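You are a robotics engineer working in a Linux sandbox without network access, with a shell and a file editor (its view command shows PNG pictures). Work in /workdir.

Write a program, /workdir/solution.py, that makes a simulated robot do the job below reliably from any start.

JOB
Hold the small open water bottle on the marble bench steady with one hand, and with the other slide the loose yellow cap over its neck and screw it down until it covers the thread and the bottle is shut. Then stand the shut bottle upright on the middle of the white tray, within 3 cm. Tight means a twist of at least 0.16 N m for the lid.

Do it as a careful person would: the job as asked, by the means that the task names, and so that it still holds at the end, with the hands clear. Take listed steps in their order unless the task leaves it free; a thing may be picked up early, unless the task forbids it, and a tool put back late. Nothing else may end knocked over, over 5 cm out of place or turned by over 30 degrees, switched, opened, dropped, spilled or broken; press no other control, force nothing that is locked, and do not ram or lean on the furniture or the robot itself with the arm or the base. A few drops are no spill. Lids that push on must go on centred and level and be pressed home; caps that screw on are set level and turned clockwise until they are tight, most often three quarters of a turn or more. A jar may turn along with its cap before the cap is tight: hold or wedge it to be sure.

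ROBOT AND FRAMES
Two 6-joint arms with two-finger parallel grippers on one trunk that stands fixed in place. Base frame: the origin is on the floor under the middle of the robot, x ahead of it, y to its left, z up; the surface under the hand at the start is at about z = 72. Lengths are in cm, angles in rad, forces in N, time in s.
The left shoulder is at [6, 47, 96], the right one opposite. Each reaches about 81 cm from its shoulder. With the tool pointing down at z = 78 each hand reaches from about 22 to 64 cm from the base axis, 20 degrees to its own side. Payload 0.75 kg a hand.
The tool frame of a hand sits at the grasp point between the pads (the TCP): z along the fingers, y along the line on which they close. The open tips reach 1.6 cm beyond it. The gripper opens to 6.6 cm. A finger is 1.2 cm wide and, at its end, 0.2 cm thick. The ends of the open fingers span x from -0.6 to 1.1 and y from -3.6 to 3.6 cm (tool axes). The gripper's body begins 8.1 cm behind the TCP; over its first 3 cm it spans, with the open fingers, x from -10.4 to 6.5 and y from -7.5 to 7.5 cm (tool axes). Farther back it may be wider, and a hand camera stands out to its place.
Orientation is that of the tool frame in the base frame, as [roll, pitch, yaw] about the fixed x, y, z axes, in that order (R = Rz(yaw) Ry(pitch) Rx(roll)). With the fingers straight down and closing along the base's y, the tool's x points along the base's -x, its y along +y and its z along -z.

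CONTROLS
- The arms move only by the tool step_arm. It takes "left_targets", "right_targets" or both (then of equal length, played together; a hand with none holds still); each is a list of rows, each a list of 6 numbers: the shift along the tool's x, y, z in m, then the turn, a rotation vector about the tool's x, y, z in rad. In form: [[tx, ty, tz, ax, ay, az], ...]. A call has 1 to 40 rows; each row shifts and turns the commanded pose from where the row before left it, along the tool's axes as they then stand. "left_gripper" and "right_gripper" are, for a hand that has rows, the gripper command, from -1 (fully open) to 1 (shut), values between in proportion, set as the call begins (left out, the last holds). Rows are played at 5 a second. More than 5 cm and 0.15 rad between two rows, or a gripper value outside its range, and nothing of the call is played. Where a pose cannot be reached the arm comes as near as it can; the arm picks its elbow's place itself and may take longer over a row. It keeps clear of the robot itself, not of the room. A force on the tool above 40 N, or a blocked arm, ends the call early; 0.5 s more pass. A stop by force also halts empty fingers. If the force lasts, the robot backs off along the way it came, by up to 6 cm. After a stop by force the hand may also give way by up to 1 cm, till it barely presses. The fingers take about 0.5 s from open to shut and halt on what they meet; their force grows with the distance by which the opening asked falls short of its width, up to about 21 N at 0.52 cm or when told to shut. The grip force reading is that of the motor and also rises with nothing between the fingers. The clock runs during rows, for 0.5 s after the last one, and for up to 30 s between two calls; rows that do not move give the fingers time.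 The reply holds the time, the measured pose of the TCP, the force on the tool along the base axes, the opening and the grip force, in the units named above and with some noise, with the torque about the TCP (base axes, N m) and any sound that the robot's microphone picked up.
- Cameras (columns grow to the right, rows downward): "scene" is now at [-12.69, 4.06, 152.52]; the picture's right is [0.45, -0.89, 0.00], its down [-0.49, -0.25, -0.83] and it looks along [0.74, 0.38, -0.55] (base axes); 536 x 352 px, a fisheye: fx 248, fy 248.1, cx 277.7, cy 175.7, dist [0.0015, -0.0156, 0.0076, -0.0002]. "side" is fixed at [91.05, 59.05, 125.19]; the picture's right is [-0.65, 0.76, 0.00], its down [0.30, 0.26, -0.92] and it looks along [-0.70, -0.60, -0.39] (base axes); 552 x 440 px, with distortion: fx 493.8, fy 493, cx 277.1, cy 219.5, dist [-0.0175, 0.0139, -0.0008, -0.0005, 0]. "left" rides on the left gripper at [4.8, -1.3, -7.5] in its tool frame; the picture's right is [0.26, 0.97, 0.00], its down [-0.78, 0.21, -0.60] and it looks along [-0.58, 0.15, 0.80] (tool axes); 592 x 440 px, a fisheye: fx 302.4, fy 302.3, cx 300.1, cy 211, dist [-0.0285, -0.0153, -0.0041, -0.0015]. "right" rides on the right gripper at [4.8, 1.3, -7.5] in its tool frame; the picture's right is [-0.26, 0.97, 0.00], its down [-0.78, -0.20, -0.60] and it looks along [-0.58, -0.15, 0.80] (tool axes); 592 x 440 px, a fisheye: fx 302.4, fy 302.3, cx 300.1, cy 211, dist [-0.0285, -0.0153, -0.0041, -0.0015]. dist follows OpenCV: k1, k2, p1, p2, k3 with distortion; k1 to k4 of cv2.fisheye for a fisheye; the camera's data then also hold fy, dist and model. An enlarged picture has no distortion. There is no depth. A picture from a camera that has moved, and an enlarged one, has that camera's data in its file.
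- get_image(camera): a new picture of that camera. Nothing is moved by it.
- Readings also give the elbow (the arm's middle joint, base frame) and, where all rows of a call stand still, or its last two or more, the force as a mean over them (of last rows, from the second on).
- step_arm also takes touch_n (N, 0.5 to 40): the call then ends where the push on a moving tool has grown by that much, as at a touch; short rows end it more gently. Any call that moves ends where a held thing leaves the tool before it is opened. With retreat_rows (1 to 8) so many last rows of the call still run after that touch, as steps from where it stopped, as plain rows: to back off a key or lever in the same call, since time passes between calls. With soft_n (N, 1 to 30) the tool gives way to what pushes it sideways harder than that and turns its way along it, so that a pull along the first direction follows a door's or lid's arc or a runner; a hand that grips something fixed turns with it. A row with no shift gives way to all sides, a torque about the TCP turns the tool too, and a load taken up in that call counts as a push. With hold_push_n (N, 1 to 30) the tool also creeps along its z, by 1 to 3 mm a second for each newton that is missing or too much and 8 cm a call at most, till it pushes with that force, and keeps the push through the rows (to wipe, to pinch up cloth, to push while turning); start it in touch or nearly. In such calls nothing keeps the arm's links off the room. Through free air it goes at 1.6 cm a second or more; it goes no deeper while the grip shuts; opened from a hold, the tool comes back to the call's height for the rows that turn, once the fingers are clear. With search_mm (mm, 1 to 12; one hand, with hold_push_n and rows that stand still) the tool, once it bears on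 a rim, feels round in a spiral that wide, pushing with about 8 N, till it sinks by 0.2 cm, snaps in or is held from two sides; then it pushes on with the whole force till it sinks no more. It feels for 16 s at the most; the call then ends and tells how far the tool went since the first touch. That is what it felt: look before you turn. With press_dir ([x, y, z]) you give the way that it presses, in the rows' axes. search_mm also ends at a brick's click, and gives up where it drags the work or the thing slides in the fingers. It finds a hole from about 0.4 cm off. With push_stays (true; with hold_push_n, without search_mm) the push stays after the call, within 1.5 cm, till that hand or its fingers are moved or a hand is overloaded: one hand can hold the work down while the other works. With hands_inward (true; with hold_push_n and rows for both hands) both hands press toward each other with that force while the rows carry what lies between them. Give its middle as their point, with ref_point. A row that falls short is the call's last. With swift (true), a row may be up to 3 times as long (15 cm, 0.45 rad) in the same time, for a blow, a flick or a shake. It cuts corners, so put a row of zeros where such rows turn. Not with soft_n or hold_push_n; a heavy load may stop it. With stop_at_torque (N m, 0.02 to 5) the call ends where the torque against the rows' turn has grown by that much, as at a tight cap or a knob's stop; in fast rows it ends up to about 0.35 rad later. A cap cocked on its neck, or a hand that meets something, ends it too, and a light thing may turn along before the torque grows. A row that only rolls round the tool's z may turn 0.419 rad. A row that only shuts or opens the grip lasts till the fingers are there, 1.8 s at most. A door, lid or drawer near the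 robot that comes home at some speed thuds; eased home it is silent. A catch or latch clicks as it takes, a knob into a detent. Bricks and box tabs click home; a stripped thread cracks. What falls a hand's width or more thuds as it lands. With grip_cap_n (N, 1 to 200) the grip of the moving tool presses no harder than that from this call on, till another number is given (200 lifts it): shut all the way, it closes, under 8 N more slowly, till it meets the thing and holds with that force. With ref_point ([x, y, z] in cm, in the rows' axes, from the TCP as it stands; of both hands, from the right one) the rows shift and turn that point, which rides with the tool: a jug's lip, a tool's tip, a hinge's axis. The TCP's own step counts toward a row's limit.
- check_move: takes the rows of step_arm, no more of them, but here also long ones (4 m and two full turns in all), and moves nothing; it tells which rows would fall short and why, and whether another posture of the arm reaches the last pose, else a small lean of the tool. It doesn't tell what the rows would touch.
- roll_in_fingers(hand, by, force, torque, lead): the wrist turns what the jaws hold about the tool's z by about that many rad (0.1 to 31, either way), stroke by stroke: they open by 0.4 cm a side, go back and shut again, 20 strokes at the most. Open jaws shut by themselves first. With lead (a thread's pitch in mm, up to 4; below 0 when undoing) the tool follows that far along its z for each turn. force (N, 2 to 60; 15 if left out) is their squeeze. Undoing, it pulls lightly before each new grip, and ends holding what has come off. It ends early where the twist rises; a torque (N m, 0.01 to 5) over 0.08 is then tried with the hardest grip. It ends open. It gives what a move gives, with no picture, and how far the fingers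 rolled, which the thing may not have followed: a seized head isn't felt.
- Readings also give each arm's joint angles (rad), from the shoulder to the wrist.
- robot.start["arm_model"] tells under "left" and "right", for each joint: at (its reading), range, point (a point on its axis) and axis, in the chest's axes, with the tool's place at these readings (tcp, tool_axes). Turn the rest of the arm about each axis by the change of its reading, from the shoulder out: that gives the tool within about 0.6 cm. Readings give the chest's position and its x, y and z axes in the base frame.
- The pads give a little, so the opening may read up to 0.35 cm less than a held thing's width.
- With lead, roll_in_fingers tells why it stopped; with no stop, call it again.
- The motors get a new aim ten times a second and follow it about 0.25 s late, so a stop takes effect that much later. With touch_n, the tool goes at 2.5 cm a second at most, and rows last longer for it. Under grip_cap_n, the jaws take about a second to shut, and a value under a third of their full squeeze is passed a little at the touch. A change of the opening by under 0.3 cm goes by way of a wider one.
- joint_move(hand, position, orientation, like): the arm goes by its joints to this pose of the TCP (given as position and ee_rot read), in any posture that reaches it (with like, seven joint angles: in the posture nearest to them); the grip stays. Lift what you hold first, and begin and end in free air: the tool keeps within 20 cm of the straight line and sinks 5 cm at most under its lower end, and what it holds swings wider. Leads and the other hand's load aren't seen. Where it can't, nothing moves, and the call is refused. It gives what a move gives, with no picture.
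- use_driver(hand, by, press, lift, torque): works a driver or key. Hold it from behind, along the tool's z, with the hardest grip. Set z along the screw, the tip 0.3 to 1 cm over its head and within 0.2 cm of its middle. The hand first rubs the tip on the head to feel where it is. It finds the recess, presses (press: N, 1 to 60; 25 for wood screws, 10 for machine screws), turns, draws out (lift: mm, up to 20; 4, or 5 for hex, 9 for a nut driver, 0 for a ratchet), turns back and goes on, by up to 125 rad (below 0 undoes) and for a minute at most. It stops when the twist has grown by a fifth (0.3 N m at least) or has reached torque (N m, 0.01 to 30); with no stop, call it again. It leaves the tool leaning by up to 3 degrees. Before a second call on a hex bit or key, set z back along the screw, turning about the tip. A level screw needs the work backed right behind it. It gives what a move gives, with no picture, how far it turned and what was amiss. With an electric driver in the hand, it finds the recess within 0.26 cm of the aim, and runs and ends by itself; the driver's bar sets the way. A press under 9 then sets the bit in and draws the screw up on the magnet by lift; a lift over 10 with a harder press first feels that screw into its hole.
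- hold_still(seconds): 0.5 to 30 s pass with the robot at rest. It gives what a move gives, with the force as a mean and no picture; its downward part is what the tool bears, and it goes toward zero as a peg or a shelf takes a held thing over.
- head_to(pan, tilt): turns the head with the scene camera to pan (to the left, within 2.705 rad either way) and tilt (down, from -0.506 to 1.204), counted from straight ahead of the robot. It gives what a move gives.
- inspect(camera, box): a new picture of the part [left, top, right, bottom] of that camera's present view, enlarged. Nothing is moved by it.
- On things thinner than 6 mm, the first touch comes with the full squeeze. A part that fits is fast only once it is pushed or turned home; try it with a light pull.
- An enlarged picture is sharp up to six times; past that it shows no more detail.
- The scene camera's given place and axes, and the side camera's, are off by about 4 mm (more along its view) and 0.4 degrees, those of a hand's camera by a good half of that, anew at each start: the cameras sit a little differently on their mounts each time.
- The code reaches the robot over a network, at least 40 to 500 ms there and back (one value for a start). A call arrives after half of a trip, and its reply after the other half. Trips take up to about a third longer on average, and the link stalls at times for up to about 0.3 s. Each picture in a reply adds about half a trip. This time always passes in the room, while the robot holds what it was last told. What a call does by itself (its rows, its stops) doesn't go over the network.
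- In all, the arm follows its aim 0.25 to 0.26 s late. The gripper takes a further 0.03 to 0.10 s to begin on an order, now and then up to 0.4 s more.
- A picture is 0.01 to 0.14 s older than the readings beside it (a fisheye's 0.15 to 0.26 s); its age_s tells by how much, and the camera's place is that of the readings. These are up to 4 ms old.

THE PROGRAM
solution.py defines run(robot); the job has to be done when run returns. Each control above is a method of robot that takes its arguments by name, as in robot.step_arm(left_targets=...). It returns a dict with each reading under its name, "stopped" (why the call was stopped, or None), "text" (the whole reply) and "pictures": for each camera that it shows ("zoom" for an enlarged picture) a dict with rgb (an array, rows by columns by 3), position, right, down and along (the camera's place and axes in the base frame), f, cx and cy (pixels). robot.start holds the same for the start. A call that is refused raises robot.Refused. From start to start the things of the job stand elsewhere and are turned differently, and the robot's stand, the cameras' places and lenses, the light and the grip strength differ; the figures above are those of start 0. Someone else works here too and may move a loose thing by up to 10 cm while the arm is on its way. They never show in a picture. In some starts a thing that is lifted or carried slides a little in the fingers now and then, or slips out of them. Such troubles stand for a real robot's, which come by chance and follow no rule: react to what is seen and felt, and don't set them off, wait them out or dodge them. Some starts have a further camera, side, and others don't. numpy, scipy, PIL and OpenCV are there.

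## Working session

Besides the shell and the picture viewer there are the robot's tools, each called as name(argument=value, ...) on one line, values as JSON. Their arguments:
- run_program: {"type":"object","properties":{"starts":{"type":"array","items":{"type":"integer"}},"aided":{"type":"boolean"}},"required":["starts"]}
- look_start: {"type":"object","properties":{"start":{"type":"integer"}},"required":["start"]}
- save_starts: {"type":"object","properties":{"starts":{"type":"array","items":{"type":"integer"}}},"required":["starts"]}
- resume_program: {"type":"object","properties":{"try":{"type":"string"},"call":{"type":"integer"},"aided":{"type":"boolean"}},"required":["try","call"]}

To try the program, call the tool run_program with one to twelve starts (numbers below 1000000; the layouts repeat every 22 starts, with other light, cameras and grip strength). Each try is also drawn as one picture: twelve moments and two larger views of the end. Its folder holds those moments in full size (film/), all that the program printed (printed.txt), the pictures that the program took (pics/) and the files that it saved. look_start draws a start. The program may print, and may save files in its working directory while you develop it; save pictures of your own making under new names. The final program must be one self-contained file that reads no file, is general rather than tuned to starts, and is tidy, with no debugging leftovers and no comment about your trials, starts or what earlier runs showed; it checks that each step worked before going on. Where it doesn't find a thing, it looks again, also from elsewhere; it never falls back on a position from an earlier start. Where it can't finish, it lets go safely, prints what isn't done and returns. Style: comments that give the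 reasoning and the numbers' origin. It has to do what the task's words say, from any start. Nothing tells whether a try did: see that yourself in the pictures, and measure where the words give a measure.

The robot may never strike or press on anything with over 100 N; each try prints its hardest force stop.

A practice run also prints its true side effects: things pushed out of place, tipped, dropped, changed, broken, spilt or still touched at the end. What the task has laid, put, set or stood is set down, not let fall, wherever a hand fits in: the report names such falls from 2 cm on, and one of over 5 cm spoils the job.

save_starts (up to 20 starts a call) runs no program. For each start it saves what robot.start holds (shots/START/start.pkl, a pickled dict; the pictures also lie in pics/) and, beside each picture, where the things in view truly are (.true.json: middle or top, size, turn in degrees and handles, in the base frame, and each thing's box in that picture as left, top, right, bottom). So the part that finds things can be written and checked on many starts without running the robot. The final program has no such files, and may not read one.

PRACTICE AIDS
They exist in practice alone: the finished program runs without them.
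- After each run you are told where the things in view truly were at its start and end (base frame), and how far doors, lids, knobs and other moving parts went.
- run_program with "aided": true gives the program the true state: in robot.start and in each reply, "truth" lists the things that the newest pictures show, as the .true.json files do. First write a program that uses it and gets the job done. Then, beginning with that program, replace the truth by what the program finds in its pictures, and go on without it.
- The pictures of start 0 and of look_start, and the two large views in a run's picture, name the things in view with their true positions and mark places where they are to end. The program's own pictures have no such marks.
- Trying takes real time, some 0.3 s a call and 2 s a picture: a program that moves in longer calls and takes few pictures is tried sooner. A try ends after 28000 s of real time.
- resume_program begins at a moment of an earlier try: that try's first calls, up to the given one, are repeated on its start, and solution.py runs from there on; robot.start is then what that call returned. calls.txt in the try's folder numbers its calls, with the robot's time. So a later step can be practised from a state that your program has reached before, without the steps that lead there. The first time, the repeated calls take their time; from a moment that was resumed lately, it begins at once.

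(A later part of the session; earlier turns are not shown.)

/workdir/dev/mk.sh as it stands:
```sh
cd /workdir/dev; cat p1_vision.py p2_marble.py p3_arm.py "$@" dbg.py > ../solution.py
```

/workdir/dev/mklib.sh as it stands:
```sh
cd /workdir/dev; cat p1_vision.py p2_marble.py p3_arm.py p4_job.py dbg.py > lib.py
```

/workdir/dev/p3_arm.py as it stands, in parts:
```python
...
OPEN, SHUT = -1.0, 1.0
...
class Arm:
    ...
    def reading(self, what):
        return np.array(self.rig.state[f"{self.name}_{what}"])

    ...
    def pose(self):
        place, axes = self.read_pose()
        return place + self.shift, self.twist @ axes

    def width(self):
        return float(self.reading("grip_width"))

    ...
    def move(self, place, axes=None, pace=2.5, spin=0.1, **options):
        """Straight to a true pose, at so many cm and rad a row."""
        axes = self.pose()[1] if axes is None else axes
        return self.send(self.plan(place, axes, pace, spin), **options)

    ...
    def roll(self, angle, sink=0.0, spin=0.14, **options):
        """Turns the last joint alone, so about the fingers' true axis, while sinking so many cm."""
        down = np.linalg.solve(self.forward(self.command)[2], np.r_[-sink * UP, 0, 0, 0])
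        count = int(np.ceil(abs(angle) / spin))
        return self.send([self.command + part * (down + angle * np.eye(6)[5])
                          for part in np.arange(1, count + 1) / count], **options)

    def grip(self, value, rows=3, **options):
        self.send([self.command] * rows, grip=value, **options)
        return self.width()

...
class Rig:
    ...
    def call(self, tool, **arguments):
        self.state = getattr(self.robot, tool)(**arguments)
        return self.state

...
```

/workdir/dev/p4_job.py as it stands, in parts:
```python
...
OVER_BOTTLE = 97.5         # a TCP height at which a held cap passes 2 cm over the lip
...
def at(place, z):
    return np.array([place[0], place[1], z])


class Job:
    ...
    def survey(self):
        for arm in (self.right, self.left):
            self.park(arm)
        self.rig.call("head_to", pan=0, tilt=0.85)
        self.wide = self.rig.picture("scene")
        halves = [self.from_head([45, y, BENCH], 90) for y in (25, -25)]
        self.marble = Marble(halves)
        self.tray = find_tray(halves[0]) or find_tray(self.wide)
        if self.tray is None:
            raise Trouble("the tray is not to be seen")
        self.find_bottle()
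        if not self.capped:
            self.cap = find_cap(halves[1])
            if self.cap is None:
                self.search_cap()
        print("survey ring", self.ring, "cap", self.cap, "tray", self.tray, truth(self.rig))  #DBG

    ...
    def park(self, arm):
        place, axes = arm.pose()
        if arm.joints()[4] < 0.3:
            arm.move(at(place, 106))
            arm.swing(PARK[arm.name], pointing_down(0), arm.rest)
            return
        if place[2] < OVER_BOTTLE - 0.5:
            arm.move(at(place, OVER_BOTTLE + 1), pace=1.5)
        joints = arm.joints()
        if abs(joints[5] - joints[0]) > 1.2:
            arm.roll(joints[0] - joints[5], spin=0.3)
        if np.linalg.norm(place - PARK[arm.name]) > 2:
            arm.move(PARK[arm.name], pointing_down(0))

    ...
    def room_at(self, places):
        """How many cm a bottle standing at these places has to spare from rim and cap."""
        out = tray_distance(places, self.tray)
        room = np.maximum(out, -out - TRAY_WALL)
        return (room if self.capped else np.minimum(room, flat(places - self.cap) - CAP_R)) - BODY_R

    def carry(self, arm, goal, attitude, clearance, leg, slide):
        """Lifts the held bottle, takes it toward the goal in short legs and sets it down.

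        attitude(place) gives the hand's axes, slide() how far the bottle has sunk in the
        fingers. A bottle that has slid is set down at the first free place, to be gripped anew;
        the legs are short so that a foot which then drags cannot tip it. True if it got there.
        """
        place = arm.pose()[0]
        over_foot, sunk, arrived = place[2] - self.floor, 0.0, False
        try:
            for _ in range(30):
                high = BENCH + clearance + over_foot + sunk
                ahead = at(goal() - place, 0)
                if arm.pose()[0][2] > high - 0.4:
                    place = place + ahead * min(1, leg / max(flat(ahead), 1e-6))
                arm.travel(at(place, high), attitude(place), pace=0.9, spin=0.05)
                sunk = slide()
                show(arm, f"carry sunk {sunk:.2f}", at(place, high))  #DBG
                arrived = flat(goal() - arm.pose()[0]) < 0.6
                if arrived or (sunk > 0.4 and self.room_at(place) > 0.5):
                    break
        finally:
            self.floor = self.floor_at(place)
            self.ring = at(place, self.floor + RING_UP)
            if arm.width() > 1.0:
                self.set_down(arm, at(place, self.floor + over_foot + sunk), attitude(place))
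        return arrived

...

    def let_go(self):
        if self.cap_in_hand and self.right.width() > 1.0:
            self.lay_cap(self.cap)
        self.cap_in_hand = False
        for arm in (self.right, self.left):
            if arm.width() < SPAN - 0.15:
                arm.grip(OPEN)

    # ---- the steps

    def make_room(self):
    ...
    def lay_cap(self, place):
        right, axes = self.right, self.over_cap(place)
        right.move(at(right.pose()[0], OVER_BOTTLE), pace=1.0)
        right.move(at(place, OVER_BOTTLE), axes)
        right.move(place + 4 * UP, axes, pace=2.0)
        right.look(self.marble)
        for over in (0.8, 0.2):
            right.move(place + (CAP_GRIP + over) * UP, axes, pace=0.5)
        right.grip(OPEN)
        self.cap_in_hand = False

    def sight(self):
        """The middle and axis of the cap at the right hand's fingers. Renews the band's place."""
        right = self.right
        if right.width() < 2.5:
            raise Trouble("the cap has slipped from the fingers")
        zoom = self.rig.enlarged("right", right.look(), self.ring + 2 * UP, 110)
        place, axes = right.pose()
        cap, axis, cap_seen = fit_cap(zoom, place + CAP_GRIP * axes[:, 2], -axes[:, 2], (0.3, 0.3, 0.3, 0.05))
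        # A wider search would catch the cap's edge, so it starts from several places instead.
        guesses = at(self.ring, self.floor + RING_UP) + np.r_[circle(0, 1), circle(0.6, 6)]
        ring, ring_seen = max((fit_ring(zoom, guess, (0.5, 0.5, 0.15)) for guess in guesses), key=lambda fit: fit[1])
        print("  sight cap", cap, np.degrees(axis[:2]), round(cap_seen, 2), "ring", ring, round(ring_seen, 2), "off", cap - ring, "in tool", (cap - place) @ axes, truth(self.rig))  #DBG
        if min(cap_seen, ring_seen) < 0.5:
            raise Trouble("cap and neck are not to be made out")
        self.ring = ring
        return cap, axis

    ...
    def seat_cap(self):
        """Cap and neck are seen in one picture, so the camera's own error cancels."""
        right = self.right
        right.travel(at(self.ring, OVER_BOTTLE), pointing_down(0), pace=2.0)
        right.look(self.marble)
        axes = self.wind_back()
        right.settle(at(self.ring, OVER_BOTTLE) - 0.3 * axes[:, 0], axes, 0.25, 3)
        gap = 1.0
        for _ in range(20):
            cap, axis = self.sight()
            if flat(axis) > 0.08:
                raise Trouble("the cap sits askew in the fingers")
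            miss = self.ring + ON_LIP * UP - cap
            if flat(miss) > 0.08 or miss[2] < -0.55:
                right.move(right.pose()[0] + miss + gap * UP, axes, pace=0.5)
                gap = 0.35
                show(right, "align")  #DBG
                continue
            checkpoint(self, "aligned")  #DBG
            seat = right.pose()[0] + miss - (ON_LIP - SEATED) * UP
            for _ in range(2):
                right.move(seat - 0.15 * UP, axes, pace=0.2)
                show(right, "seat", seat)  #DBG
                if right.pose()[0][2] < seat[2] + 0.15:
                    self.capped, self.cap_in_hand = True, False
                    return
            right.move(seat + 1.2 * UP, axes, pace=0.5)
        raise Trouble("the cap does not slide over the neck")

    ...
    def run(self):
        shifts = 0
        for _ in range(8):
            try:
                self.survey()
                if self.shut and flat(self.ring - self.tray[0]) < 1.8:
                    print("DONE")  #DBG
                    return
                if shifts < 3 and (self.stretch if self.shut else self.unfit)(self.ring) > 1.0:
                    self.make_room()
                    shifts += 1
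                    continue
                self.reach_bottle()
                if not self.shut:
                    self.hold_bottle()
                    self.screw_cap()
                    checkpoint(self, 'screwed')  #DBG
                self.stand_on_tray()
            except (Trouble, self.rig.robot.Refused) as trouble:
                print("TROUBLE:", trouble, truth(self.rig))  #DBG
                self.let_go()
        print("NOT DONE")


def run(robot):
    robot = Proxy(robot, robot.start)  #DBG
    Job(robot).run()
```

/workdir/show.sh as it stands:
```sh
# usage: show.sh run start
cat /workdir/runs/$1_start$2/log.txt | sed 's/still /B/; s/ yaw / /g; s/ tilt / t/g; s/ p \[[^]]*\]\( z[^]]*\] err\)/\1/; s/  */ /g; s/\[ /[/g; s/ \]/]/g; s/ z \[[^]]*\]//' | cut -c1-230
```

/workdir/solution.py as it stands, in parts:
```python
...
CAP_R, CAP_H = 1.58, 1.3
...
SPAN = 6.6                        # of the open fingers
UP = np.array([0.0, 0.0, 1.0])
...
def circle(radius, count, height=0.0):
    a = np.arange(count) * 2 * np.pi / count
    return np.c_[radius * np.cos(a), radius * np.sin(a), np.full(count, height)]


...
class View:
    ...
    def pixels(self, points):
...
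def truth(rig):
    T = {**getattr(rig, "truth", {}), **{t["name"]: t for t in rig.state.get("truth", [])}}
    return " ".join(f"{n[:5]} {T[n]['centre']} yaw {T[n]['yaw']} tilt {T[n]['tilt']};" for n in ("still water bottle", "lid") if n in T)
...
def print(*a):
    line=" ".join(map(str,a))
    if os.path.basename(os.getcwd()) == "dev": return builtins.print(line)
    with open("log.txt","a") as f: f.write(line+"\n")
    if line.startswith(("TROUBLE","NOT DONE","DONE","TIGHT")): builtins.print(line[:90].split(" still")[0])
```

```bash
cd /workdir; for d in runs/026_* runs/027_*; do r=$(basename $d); sh show.sh ${r%%_*} ${r##*start} | grep -E "\] seat|TIGHT" | head -8 | sed "s/^/$r /" | cut -c1-200; done
```

```text
026_start1 [148.5] seat right err [0.08 0.01 0.14] F [0.2 1.1 6.] T [-0.26 0.31 0.] w 3.06 19.2 B[36.6, -5.3, 82.7] -140.0 t0; lid [36.8, -5.3, 93.6] -101.0 t0;
026_start1 TIGHT after 5.06 twist 0.38
026_start10 [214.2] seat right err [-0.11 0.07 -0.21] F [4.2 3.7 8.5] T [0. 0.23 0.01] w 3.04 33.2 B[35.9, -6.3, 82.7] 63.0 t0; lid [35.9, -6.3, 93.3] -102.0 t0;
026_start10 TIGHT after 4.74 twist 0.41
026_start3 [60.0] seat right err [-0.02 0.02 -0.02] F [-5.4 -6.6 5.5] T [0.1 -0.16 0.] w 3.04 33.0 B[33.4, -5.3, 82.7] 165.0 t0; lid [33.4, -5.3, 93.3] -111.0 t0;
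026_start3 TIGHT after 4.74 twist 0.52
026_start6 [125.7] seat right err [0.05 -0.06 0.04] F [2.2 2.7 6.4] T [-0.38 0.19 -0.03] w 3.05 32.2 B[37.3, -10.8, 82.7] -177.0 t0; lid [37.3, -10.8, 93.9] -97.0 t1;
026_start6 TIGHT after 6.57 twist 0.36
026_start8 [122.2] seat right err [-0.09 0. -0.17] F [3.3 3.9 12.2] T [-0.5 0.33 0.08] w 3.03 33.4 B[31.3, -13.7, 82.7] 142.0 t0; lid [31.4, -13.7, 93.3] -153.0 t0;
026_start8 TIGHT after 4.74 twist 0.615
026_start9 [63.9] seat right err [-0.08 0.02 0.14] F [18.8 21.5 5.3] T [-0.48 0.33 -0.02] w 3.02 33.2 B[41.5, -7.5, 82.7] 119.0 t1; lid [41.6, -7.5, 93.3] -99.0 t0;
026_start9 TIGHT after 5.81 twist 0.385
027_start11 [153.6] seat right err [0.02 -0.01 0.68] F [4. 7.5 18.3] T [-0.35 -0.07 -0.04] w 3.06 32.8 B[37.7, -8.0, 82.7] 146.0 t0; lid [37.5, -8.1, 93.9] 87.0 t1;
027_start11 [155.8] seat right err [0.12 0.06 0.66] F [-10.1 -14.1 10.3] T [0.27 -0.36 -0.06] w 3.06 32.9 B[37.7, -8.0, 82.7] 146.0 t0; lid [37.6, -8.0, 93.9] 88.0 t1;
027_start11 [167.6] seat right err [-0.15 -0.07 0.14] F [17. 18.4 2.5] T [-0.34 0.11 -0.02] w 3.06 32.6 B[37.4, -8.2, 82.7] 145.0 t2; lid [37.0, -8.3, 93.4] 88.0 t2;
027_start11 TIGHT after 4.99 twist 0.49999999999999994
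027_start12 [105.0] seat right err [0.14 0.03 0.27] F [2.6 6.5 5.4] T [-0.43 0.23 0.02] w 2.98 32.1 B[30.7, -8.9, 82.7] 115.0 t0; lid [30.6, -8.9, 93.6] 79.0 t1;
027_start12 [106.4] seat right err [0.11 -0.03 -0.06] F [4.7 1.8 13.1] T [-0.03 -0.04 -0.07] w 2.98 32.5 B[30.6, -8.9, 82.7] 115.0 t0; lid [30.6, -8.9, 93.3] 79.0 t0;
027_start12 TIGHT after 4.74 twist 0.52
027_start13 [145.1] seat right err [0.02 -0.04 -0.14] F [4.1 5.8 10.3] T [-0.14 0.23 0.02] w 3.07 21.4 B[40.4, -9.8, 82.7] -79.0 t0; lid [40.4, -9.9, 93.3] 118.0 t0;
027_start13 TIGHT after 4.63 twist 0.35
027_start14 [189.6] seat right err [0.02 -0.06 -0.02] F [-0.7 0.7 5.8] T [-0.31 0.32 -0.03] w 3.07 20.9 B[40.6, -9.6, 82.6] 6.0 t0; lid [40.6, -9.7, 93.5] 168.0 t0;
027_start14 TIGHT after 5.06 twist 0.33999999999999997
027_start15 [118.4] seat right err [0. -0.01 -0.01] F [2.5 4.3 8.2] T [-0.24 0.28 0.01] w 3.06 22.1 B[36.4, -6.0, 82.7] -32.0 t1; lid [36.3, -6.1, 93.3] 108.0 t1;
027_start15 TIGHT after 4.72 twist 0.5900000000000001
027_start16 [111.7] seat right err [0.07 0.07 -0.17] F [2.4 3.7 7.6] T [-0.23 0.18 -0.03] w 3.04 32.8 B[32.9, -8.0, 82.7] 37.0 t0; lid [32.9, -7.9, 93.3] 92.0 t0;
027_start16 TIGHT after 4.74 twist 0.44999999999999996
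027_start17 [109.2] seat right err [-0.01 -0.03 -0.05] F [3.6 4.1 9.2] T [-0.33 0.21 -0.02] w 3.02 32.6 B[39.6, -10.4, 82.7] -31.0 t1; lid [39.5, -10.4, 93.3] 97.0 t1;
027_start17 TIGHT after 4.73 twist 0.6499999999999999
027_start18 [117.6] seat right err [0.05 -0.01 -0.11] F [4.2 6.8 13.5] T [-0.45 0.39 0.02] w 3.02 28.2 B[28.7, -12.2, 82.7] -123.0 t0; lid [28.7, -12.2, 93.3] 88.0 t0;
027_start18 TIGHT after 4.75 twist 0.48000000000000004
027_start19 [107.3] seat right err [-0.06 -0.02 -0.26] F [4.1 3. 9.3] T [-0.09 0.43 0.03] w 3.03 23.6 B[40.4, -9.4, 82.7] -61.0 t0; lid [40.3, -9.4, 93.3] 122.0 t1;
027_start19 TIGHT after 4.75 twist 0.48000000000000004
027_start20 [132.8] seat right err [0.24 0.06 0.84] F [7.6 9.6 21.2] T [-0.25 0.15 -0.03] w 2.98 32.7 B[29.8, -4.3, 82.7] -161.0 t1; lid [29.8, -4.3, 93.9] 81.0 t1;
027_start20 [134.7] seat right err [0.15 0.05 0.21] F [1.8 -0.2 18.8] T [0.28 0.21 -0.07] w 2.98 32.7 B[29.7, -4.3, 82.7] -162.0 t0; lid [29.7, -4.3, 93.3] 81.0 t0;
027_start20 [139.8] seat right err [0.06 -0.05 0.26] F [12. 17.5 7.5] T [-0.33 0.38 0.] w 2.98 32.4 B[29.5, -4.4, 82.7] -162.0 t0; lid [29.4, -4.5, 93.3] 82.0 t1;
027_start20 [141.2] seat right err [0.17 0. 0.25] F [10. 10.3 20.] T [-0.36 0.53 -0.01] w 2.98 32.5 B[29.5, -4.4, 82.7] -162.0 t0; lid [29.5, -4.4, 93.3] 82.0 t1;
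027_start20 [156.7] seat right err [-0.33 0.03 0.89] F [9.8 18.8 5.8] T [-0.4 0.28 -0.01] w 2.98 32.3 B[29.6, -4.4, 82.6] -162.0 t0; lid [28.8, -4.5, 93.9] 82.0 t1;
027_start20 [158.7] seat right err [-0.25 0.05 0.89] F [-11. -15.8 0.6] T [0.33 -0.23 -0.02] w 2.98 32.4 B[29.6, -4.4, 82.7] -161.0 t0; lid [28.9, -4.4, 94.0] 82.0 t1;
027_start20 [163.6] seat right err [0.09 0.09 0.83] F [3.1 9.9 26.4] T [-0.63 0.23 -0.06] w 2.98 31.3 B[29.7, -4.4, 82.7] -161.0 t0; lid [29.5, -4.2, 93.9] 82.0 t1;
027_start20 [165.4] seat right err [0.17 0.15 0.69] F [5.2 13.6 32.2] T [-0.66 0.18 -0.09] w 3.01 33.4 B[29.7, -4.4, 82.7] -161.0 t1; lid [29.6, -4.2, 93.9] 82.0 t3;
```

```bash
cd /workdir; sh show.sh 027 20 | sed -n 1,50p
```

```text
 tips 0.942 [-0.04 0.06 0.24]
 tips 0.794 [-0.4 0. 0.5]
 look right True (399, 415) shift [0.08 0.61 0.2] twist [2.3 0.16 -3.82]
survey ring [32.76 -10.14 91.85] cap [39.56 -14.5 72.65] tray (array([41.5, 29. , 73.9]), np.float64(0.05235987755982989)) B[32.1, -10.4, 82.6] -167.0 t0; lid [39.0, -15.0, 72.6] -90.0 t0;
spot [30.5 -3.5 91.85] -1.5
 look right True (404, 460) shift [0.12 0.41 0.36] twist [2.78 1.93 -3.46]
 check [32.8 -10.17 91.85] B[32.1, -10.4, 82.6] -167.0 t0; lid [39.0, -15.0, 72.6] -90.0 t0;
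 look right True (368, 416) shift [0.27 0.43 0.4] twist [2.73 1.86 -3.78]
 ring by hand [32.67 -9.79 91.85] 0.8666666666666667
 look right True (258, 288) shift [0.4 0.38 0.33] twist [2.6 1.86 -3.93]
 ring by hand [32.8 -9.77 91.85] 1.0
[23.4] neck right err [-0.08 0.19 0.11] F [-1.4 -1.2 -3.2] T [0.39 -0.24 -0.02] w 2.54 33.6 B[32.1, -10.4, 82.7] -167.0 t0; lid [39.0, -15.0, 72.6] -90.0 t0;
 look right True (236, 263) shift [0.41 0.4 0.37] twist [2.58 1.88 -3.94]
 ring by hand [32.71 -9.77 91.84] 0.9833333333333333
 look right True (237, 273) shift [0.3 0.32 -0.07] twist [2.12 2.21 -3.87]
[25.2] carry sunk -0.44 right err [0.02 -0.06 -0.99] F [0.1 2.1 -11.1] T [0.28 -0.23 0.] w 2.6 0.8 B[32.0, -10.5, 82.7] -167.0 t0; lid [39.0, -15.0, 72.6] -90.0 t0;
 >> stopped in row 1 (right hand): the held thing left the tool; the commanded pose is now the measured one ["right joints allow a turn about the tool's z of: [3.142, -2.967]", 'stopped in row 1 (right hand): the held thing left t
 from [0.95 0.11 1.98 -0.01 0.52 -0.08] cmds [0.96 0.06 1.98 -0.03 0.5 -0.05] [0.96 0.06 1.98 -0.03 0.5 -0.05] [0.96 0.06 1.98 -0.03 0.5 -0.05] now [0.95 0.09 1.97 -0. 0.52 -0.08]
TROUBLE: the right hand was stopped on its way B[31.6, -10.8, 82.7] -168.0 t2; lid [39.0, -15.0, 72.6] -90.0 t0;
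 look right True (385, 408) shift [0.03 0.58 0.17] twist [2.45 0.2 -3.73]
survey ring [32.58 -10.48 91.85] cap [39.55 -14.54 72.65] tray (array([41.5, 29. , 73.9]), np.float64(0.05235987755982989)) B[31.9, -10.7, 82.6] -168.0 t0; lid [39.0, -15.0, 72.6] -90.0 t0;
spot [30.5 -3.5 91.85] -1.5
 look right True (402, 453) shift [0.14 0.4 0.38] twist [2.79 1.92 -3.45]
 check [32.57 -10.5 91.85] B[31.9, -10.7, 82.6] -168.0 t0; lid [39.0, -15.0, 72.6] -90.0 t0;
 look right True (374, 415) shift [0.26 0.36 0.33] twist [2.58 2. -3.73]
 ring by hand [32.49 -10.13 91.85] 0.8666666666666667
 look right True (267, 291) shift [0.44 0.35 0.35] twist [2.6 1.88 -3.91]
 ring by hand [32.61 -10.08 91.85] 1.0
[49.9] neck right err [0.07 0.09 -0.06] F [2.1 4. -1.3] T [-0.05 -0.08 0.04] w 2.57 32.8 B[31.9, -10.7, 82.7] -168.0 t1; lid [39.0, -15.0, 72.6] -90.0 t0;
 look right True (243, 260) shift [0.44 0.36 0.36] twist [2.61 1.84 -3.88]
 ring by hand [32.69 -10.18 91.84] 0.9666666666666667
 look right True (246, 272) shift [0.39 0.38 0.27] twist [2.6 1.81 -3.85]
[51.8] carry sunk -0.05 right err [-0.08 -0.02 -0.74] F [0.6 3. -15.3] T [0.36 -0.32 0.07] w 2.57 32.9 B[31.8, -10.9, 83.4] -168.0 t1; lid [39.0, -15.0, 72.6] -90.0 t0;
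 look right True (240, 261) shift [0.38 0.35 0.34] twist [2.66 1.84 -3.84]
[53.4] carry sunk -0.00 right err [-0.07 -0.04 0.18] F [8.4 14. -7.6] T [-0.05 -0.08 0.04] w 2.57 33.2 B[31.9, -10.7, 84.2] -168.0 t1; lid [39.0, -15.0, 72.6] -90.0 t0;
 look right True (217, 236) shift [0.38 0.4 0.35] twist [2.62 1.99 -3.8]
[55.4] carry sunk -0.01 right err [-0.03 -0.15 0.32] F [-7.4 -14. -5.9] T [0.4 -0.19 -0.02] w 2.57 33.0 B[31.2, -8.5, 84.4] -166.0 t1; lid [39.0, -15.0, 72.6] -90.0 t0;
 look right True (216, 230) shift [0.44 0.4 0.35] twist [2.47 2.02 -3.78]
[57.4] carry sunk 0.03 right err [0.15 0.19 -0.11] F [-8.6 -14.2 -5.4] T [0.27 -0.26 0.04] w 2.57 32.7 B[30.4, -5.8, 83.9] -163.0 t1; lid [39.0, -15.0, 72.6] -90.0 t0;
 look right True (212, 231) shift [0.41 0.41 0.41] twist [2.46 2.19 -3.74]
[59.2] carry sunk 0.00 right err [0.04 0.1 0.03] F [-6.6 -14.8 -5.9] T [0.43 -0.15 -0.04] w 2.57 32.3 B[29.8, -4.2, 84.1] -161.0 t1; lid [39.0, -15.0, 72.6] -90.0 t0;
[62.3] lower right err [-0.01 -0.02 0.31] F [-1. -3.4 -1.1] T [0.39 -0.16 0.01] w 2.57 32.9 B[29.8, -4.3, 82.9] -162.0 t1; lid [39.0, -15.0, 72.6] -90.0 t0;
[63.7] lower right err [-0.04 0.15 0.06] F [0.7 2.3 7.5] T [-0.59 0.15 -0.01] w 2.57 33.2 B[29.7, -4.2, 82.7] -161.0 t1; lid [39.0, -15.0, 72.6] -90.0 t0;
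[65.1] lower right err [0.02 0.25 0.05] F [0.1 2.1 10.1] T [-0.5 0.2 0.01] w 2.57 32.9 B[29.8, -4.2, 82.7] -161.0 t1; lid [39.0, -15.0, 72.6] -90.0 t0;
[66.5] lower right err [0.09 0.21 0.06] F [-1.7 0. 8.9] T [0.44 0. 0.03] w 2.57 33.2 B[29.8, -4.2, 82.7] -162.0 t1; lid [39.0, -15.0, 72.6] -90.0 t0;
[68.2] released right err [0.06 -0.09 -0.6] F [-0.1 1.1 3.3] T [0.31 -0.25 0.01] w 6.57 0.1 B[29.6, -4.3, 82.6] -162.0 t0; lid [39.0, -15.0, 72.6] -90.0 t0;
survey ring [30.28 -3.94 91.85] cap [39.47 -14.57 72.65] tray (array([41.5, 29. , 73.9]), np.float64(0.05235987755982989)) B[29.6, -4.3, 82.6] -162.0 t0; lid [39.0, -15.0, 72.6] -90.0 t0;
 swing left asked [0.73 -0.02 2.33 -1. -0.9 0.68] got [0.73 -0.03 0. 2.33 -1. -0.89 0.67] place [28.77 8.97 104.] [28.87 9.04 103.89]
 check [30.28 -3.93 91.85] B[29.6, -4.3, 82.6] -162.0 t0; lid [39.0, -15.0, 72.6] -90.0 t0;
 look left True (285, 304) shift [-0.13 0.11 -0.16] twist [1.57 -3.17 -3.72]
```

```bash
cd /workdir/dev; python3 - <<'EOF'
import re
s=open('p4_job.py').read()

s=s.replace('''        joints = arm.joints()
        if abs(joints[5] - joints[0]) > 1.2:
            arm.roll(joints[0] - joints[5], spin=0.3)
        if np.linalg.norm''','''        arm.unwind()
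        if np.linalg.norm''')

s=s.replace('''        right.move(at(right.pose()[0], OVER_BOTTLE), pace=1.0)
        right.move(at(place, OVER_BOTTLE), axes)
''','''        right.move(at(right.pose()[0], OVER_BOTTLE), pace=1.0)
        right.unwind()
        right.move(at(place, OVER_BOTTLE), axes)
''')

s=s.replace('''        # A wider search would catch the cap's edge, so it starts from several places instead.
''','''        # The cap is blacked out, or its edge would be taken for the band's.
        outline = zoom.pixels(cap + np.r_[circle(CAP_R + 0.1, 36, -CAP_H / 2), circle(CAP_R + 0.1, 36, CAP_H / 2)])
        cv2.fillConvexPoly(zoom.rgb, cv2.convexHull(outline.round().astype(np.int32)), (0, 0, 0))
''')

s=s.replace('''                if right.pose()[0][2] < seat[2] + 0.15:
                    self.capped, self.cap_in_hand = True, False
                    return
            right.move(seat + 1.2 * UP, axes, pace=0.5)
''','''                if right.pose()[0][2] < seat[2] + 0.42:
                    self.capped, self.cap_in_hand = True, False
                    return
            right.move(seat + 2.2 * UP, axes, pace=0.5)
''')

s=s.replace('''                if arrived or (sunk > 0.4 and self.room_at(place) > 0.5):
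''','''                if arrived or ((sunk > 0.4 or arm.reading("gripper_force") < 8) and self.room_at(place) > 0.5):
''')

s=s.replace('''        shifts = 0
        for _ in range(8):
''','''        shifts = 0
        for _ in range(12):
''')
s=s.replace("if shifts < 3 and","if shifts < 5 and")
s=s.replace('''    def let_go(self):
        if self.cap_in_hand and self.right.width() > 1.0:
            self.lay_cap(self.cap)
        self.cap_in_hand = False
        for arm in (self.right, self.left):
            if arm.width() < SPAN - 0.15:
                arm.grip(OPEN)
''','''    def let_go(self):
        if self.cap_in_hand and self.right.width() > 1.0:
            self.lay_cap(self.cap)
        self.cap_in_hand = False
        for arm in (self.right, self.left):
            if arm.width() < SPAN - 0.15:
                arm.grip(OPEN)
        for arm in (self.right, self.left):
            self.park(arm)
''')
s=s.replace('''        for arm in (self.right, self.left):
            self.park(arm)
        self.rig.call("head_to"''','''        self.let_go()
        self.rig.call("head_to"''')
s=s.replace('''                print("TROUBLE:", trouble, truth(self.rig))  #DBG
                self.let_go()
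        print("NOT DONE")
''','''                print("TROUBLE:", trouble, truth(self.rig))  #DBG
        try:
            self.let_go()
        except (Trouble, self.rig.robot.Refused) as trouble:
            print("TROUBLE:", trouble)
        print("NOT DONE")
''')
open('p4_job.py','w').write(s)

s=open('p3_arm.py').read()
s=s.replace('''    def grip(self, value''','''    def unwind(self):
        """Brings a wound wrist back; a straight move might take the short way, into its stop."""
        joints = self.joints()
        if abs(joints[5] - joints[0]) > 1.2:
            self.roll(joints[0] - joints[5], spin=0.3)

    def grip(self, value''')
open('p3_arm.py','w').write(s)
EOF
sh mk.sh p4_job.py; python3 -c "import ast;ast.parse(open('/workdir/solution.py').read())"
```

```text
(no output)
```

run_program(starts=[20,21,0,2,4,5,7,22,23,24,25,26], aided=true)

```text
start 20: the program ran to its end; ended at 313 s after 255 calls; force stops 0; side effects: none; picture: runs/028_start20/film.png
truly, at the start (base frame, cm): still water bottle middle [32.1, -10.4, 82.6], turned -167.0 degrees; white tray middle [40.7, 28.4, 72.9], turned 5.0 degrees; lid middle [39.0, -15.0, 72.6], turned -90.0 degrees; flask lid middle [72.5, 4.1, 101.2], turned -87.0 degrees; steel flask middle [72.6, 2.6, 86.6], turned -87.0 degrees
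truly, at the end (base frame, cm): still water bottle middle [40.6, 28.4, 83.0], turned -106.0 degrees; white tray middle [40.7, 28.4, 72.9], turned 5.0 degrees; lid middle [40.6, 28.4, 93.4], turned -134.0 degrees
TROUBLE: cap and neck are not to be made out
TIGHT after 4.73 twist 0.62
DONE

start 21: the program ran to its end; ended at 218 s after 137 calls; force stops 0; side effects: none; picture: runs/028_start21/film.png
truly, at the start (base frame, cm): still water bottle middle [39.2, -9.1, 82.6], turned -125.0 degrees; white tray middle [34.1, 17.5, 72.9], turned 155.0 degrees; lid middle [39.0, -20.0, 72.6], turned -90.0 degrees; flask lid middle [72.5, -0.9, 101.2], turned -87.0 degrees
truly, at the end (base frame, cm): still water bottle middle [35.0, 16.7, 83.0], turned -127.0 degrees; white tray middle [34.1, 17.5, 72.9], turned 155.0 degrees; lid middle [35.0, 16.7, 93.4], turned -170.0 degrees
truly, parts that move: left low cupboard door turns from 0 (shut) to 108 (open) degrees: 0 at the start, 0 to 0 on the way, 0 at the end
TIGHT after 4.73 twist 0.64
DONE

start 0: the program ran to its end; ended at 219 s after 195 calls; force stops 0; side effects: none; picture: runs/028_start0/film.png
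truly, at the start (base frame, cm): still water bottle middle [36.8, -11.2, 82.6], turned 81.0 degrees; white tray middle [41.6, 23.5, 72.9], turned 94.0 degrees; lid middle [39.0, -20.0, 72.6], turned -90.0 degrees; flask lid middle [72.5, -0.9, 101.2], turned -87.0 degrees
truly, at the end (base frame, cm): still water bottle middle [41.4, 23.5, 83.0], turned 119.0 degrees; white tray middle [41.6, 23.5, 72.9], turned 94.0 degrees; lid middle [41.4, 23.5, 93.4], turned -138.0 degrees
TIGHT after 4.79 twist 0.48999999999999994
DONE

start 2: the program ran to its end; ended at 195 s after 152 calls; force stops 0; side effects: none; picture: runs/028_start2/film.png
truly, at the start (base frame, cm): still water bottle middle [54.1, -11.1, 82.6], turned 97.0 degrees; white tray middle [37.4, 21.8, 72.9], turned -122.0 degrees; lid middle [39.0, -20.0, 72.6], turned -90.0 degrees; flask lid middle [72.5, -0.9, 101.2], turned -87.0 degrees; steel flask middle [72.6, -2.4, 86.6], turned -87.0 degrees
truly, at the end (base frame, cm): still water bottle middle [38.2, 21.9, 83.0], turned 117.0 degrees; white tray middle [37.4, 21.8, 72.9], turned -122.0 degrees; lid middle [38.2, 21.9, 93.4], turned -153.0 degrees
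TIGHT after 4.74 twist 0.56
DONE

start 4: the program ran to its end; ended at 181 s after 140 calls; force stops 0; side effects: none; picture: runs/028_start4/film.png
truly, at the start (base frame, cm): still water bottle middle [39.9, -3.2, 82.6], turned 169.0 degrees; white tray middle [43.1, 24.1, 72.9], turned -140.0 degrees; lid middle [39.0, -20.0, 72.6], turned -90.0 degrees; flask lid middle [72.5, -0.9, 101.2], turned -87.0 degrees
truly, at the end (base frame, cm): still water bottle middle [42.2, 23.8, 83.0], turned -162.0 degrees; white tray middle [43.1, 24.1, 72.9], turned -140.0 degrees; lid middle [42.2, 23.8, 93.4], turned -132.0 degrees
TIGHT after 4.72 twist 0.6699999999999999
DONE

start 5: the program ran to its end; ended at 178 s after 104 calls; force stops 0; side effects: none; picture: runs/028_start5/film.png
truly, at the start (base frame, cm): still water bottle middle [31.8, -5.5, 82.6], turned -34.0 degrees; white tray middle [40.3, 22.3, 72.9], turned 30.0 degrees; lid middle [39.0, -20.0, 72.6], turned -90.0 degrees; flask lid middle [72.5, -0.9, 101.2], turned -87.0 degrees; steel flask middle [72.6, -2.4, 86.6], turned -87.0 degrees
truly, at the end (base frame, cm): still water bottle middle [40.9, 22.2, 83.0], turned -2.0 degrees; white tray middle [40.3, 22.3, 72.9], turned 30.0 degrees; lid middle [40.9, 22.2, 93.4], turned -130.0 degrees
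TIGHT after 4.63 twist 0.33999999999999997
DONE

start 7: the program ran to its end; ended at 162 s after 111 calls; force stops 0; side effects: none; picture: runs/028_start7/film.png
truly, at the start (base frame, cm): still water bottle middle [41.1, -9.4, 82.6], turned -122.0 degrees; white tray middle [44.9, 16.5, 72.9], turned -127.0 degrees; lid middle [39.0, -25.0, 72.6], turned -90.0 degrees
truly, at the end (base frame, cm): still water bottle middle [45.6, 16.9, 83.0], turned -104.0 degrees; white tray middle [44.9, 16.5, 72.9], turned -127.0 degrees; lid middle [45.6, 16.9, 93.4], turned -133.0 degrees
truly, parts that move: left low cupboard door turns from 0 (shut) to 108 (open) degrees: 0 at the start, 0 to 0 on the way, 0 at the end
TIGHT after 4.78 twist 0.6499999999999999
DONE

start 22: the program ran to its end; ended at 164 s after 132 calls; force stops 0; side effects: none; picture: runs/028_start22/film.png
truly, at the start (base frame, cm): still water bottle middle [36.8, -11.2, 82.6], turned 81.0 degrees; white tray middle [41.6, 23.5, 72.9], turned 94.0 degrees; lid middle [39.0, -20.0, 72.6], turned -90.0 degrees; flask lid middle [72.5, -0.9, 101.2], turned -87.0 degrees; steel flask middle [72.6, -2.5, 86.6], turned -87.0 degrees
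truly, at the end (base frame, cm): still water bottle middle [41.0, 23.4, 83.0], turned 109.0 degrees; white tray middle [41.6, 23.5, 72.9], turned 94.0 degrees; lid middle [41.0, 23.4, 93.4], turned -147.0 degrees
TIGHT after 4.74 twist 0.33999999999999997
DONE

start 23: the program ran to its end; ended at 254 s after 256 calls; force stops 0; side effects: water bottle tipped; water bottle was dropped, not set down; picture: runs/028_start23/film.png
truly, at the start (base frame, cm): still water bottle middle [52.4, -7.5, 82.6], turned -152.0 degrees; white tray middle [47.2, 25.3, 72.9], turned 90.0 degrees; lid middle [39.0, -20.0, 72.6], turned -90.0 degrees; flask lid middle [72.5, -0.9, 101.2], turned -87.0 degrees
truly, at the end (base frame, cm): still water bottle middle [35.9, -14.0, 75.1], turned -157.0 degrees; white tray middle [47.2, 25.3, 72.9], turned 90.0 degrees; lid middle [40.2, -23.4, 75.0], turned -156.0 degrees
TROUBLE: the cap is not on the neck
TROUBLE: the bottle is not to be seen
TROUBLE: the bottle is not to be seen
TROUBLE: the bottle is not to be seen
TROUBLE: the bottle is not to be seen
TROUBLE: the bottle is not to be seen
TROUBLE: the bottle is not to be seen
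TROUBLE: the bottle is not to be seen
TROUBLE: the bottle is not to be seen
TROUBLE: the bottle is not to be seen
TROUBLE: the bottle is not to be seen
NOT DONE

start 24: the program ran to its end; ended at 217 s after 166 calls; force stops 0; side effects: none; picture: runs/028_start24/film.png
truly, at the start (base frame, cm): still water bottle middle [54.1, -11.1, 82.6], turned 97.0 degrees; white tray middle [37.4, 21.8, 72.9], turned -122.0 degrees; lid middle [39.0, -20.0, 72.6], turned -90.0 degrees; flask lid middle [72.5, -0.9, 101.2], turned -87.0 degrees
truly, at the end (base frame, cm): still water bottle middle [38.5, 21.3, 83.0], turned 117.0 degrees; white tray middle [37.4, 21.8, 72.9], turned -123.0 degrees; lid middle [38.5, 21.3, 93.4], turned -167.0 degrees
TIGHT after 4.95 twist 0.37
DONE

start 25: the program ran to its end; ended at 147 s after 108 calls; force stops 0; side effects: none; picture: runs/028_start25/film.png
truly, at the start (base frame, cm): still water bottle middle [33.4, -5.2, 82.6], turned 165.0 degrees; white tray middle [37.4, 16.8, 72.9], turned 11.0 degrees; lid middle [39.0, -20.0, 72.6], turned -90.0 degrees; flask lid middle [72.5, -0.9, 101.2], turned -87.0 degrees
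truly, at the end (base frame, cm): still water bottle middle [37.6, 17.1, 83.0], turned 177.0 degrees; white tray middle [37.4, 16.8, 72.9], turned 11.0 degrees; lid middle [37.6, 17.1, 93.4], turned -162.0 degrees
TIGHT after 4.92 twist 0.51
DONE

start 26: the program ran to its end; ended at 193 s after 137 calls; force stops 0; side effects: none; picture: runs/028_start26/film.png
truly, at the start (base frame, cm): still water bottle middle [39.9, -3.2, 82.6], turned 169.0 degrees; white tray middle [43.1, 24.1, 72.9], turned -140.0 degrees; lid middle [39.0, -20.0, 72.6], turned -90.0 degrees; flask lid middle [72.5, -0.9, 101.2], turned -87.0 degrees
truly, at the end (base frame, cm): still water bottle middle [42.7, 23.7, 83.0], turned -170.0 degrees; white tray middle [43.1, 24.1, 72.9], turned -140.0 degrees; lid middle [42.7, 23.7, 93.4], turned -134.0 degrees
TIGHT after 4.73 twist 0.69
DONE
```

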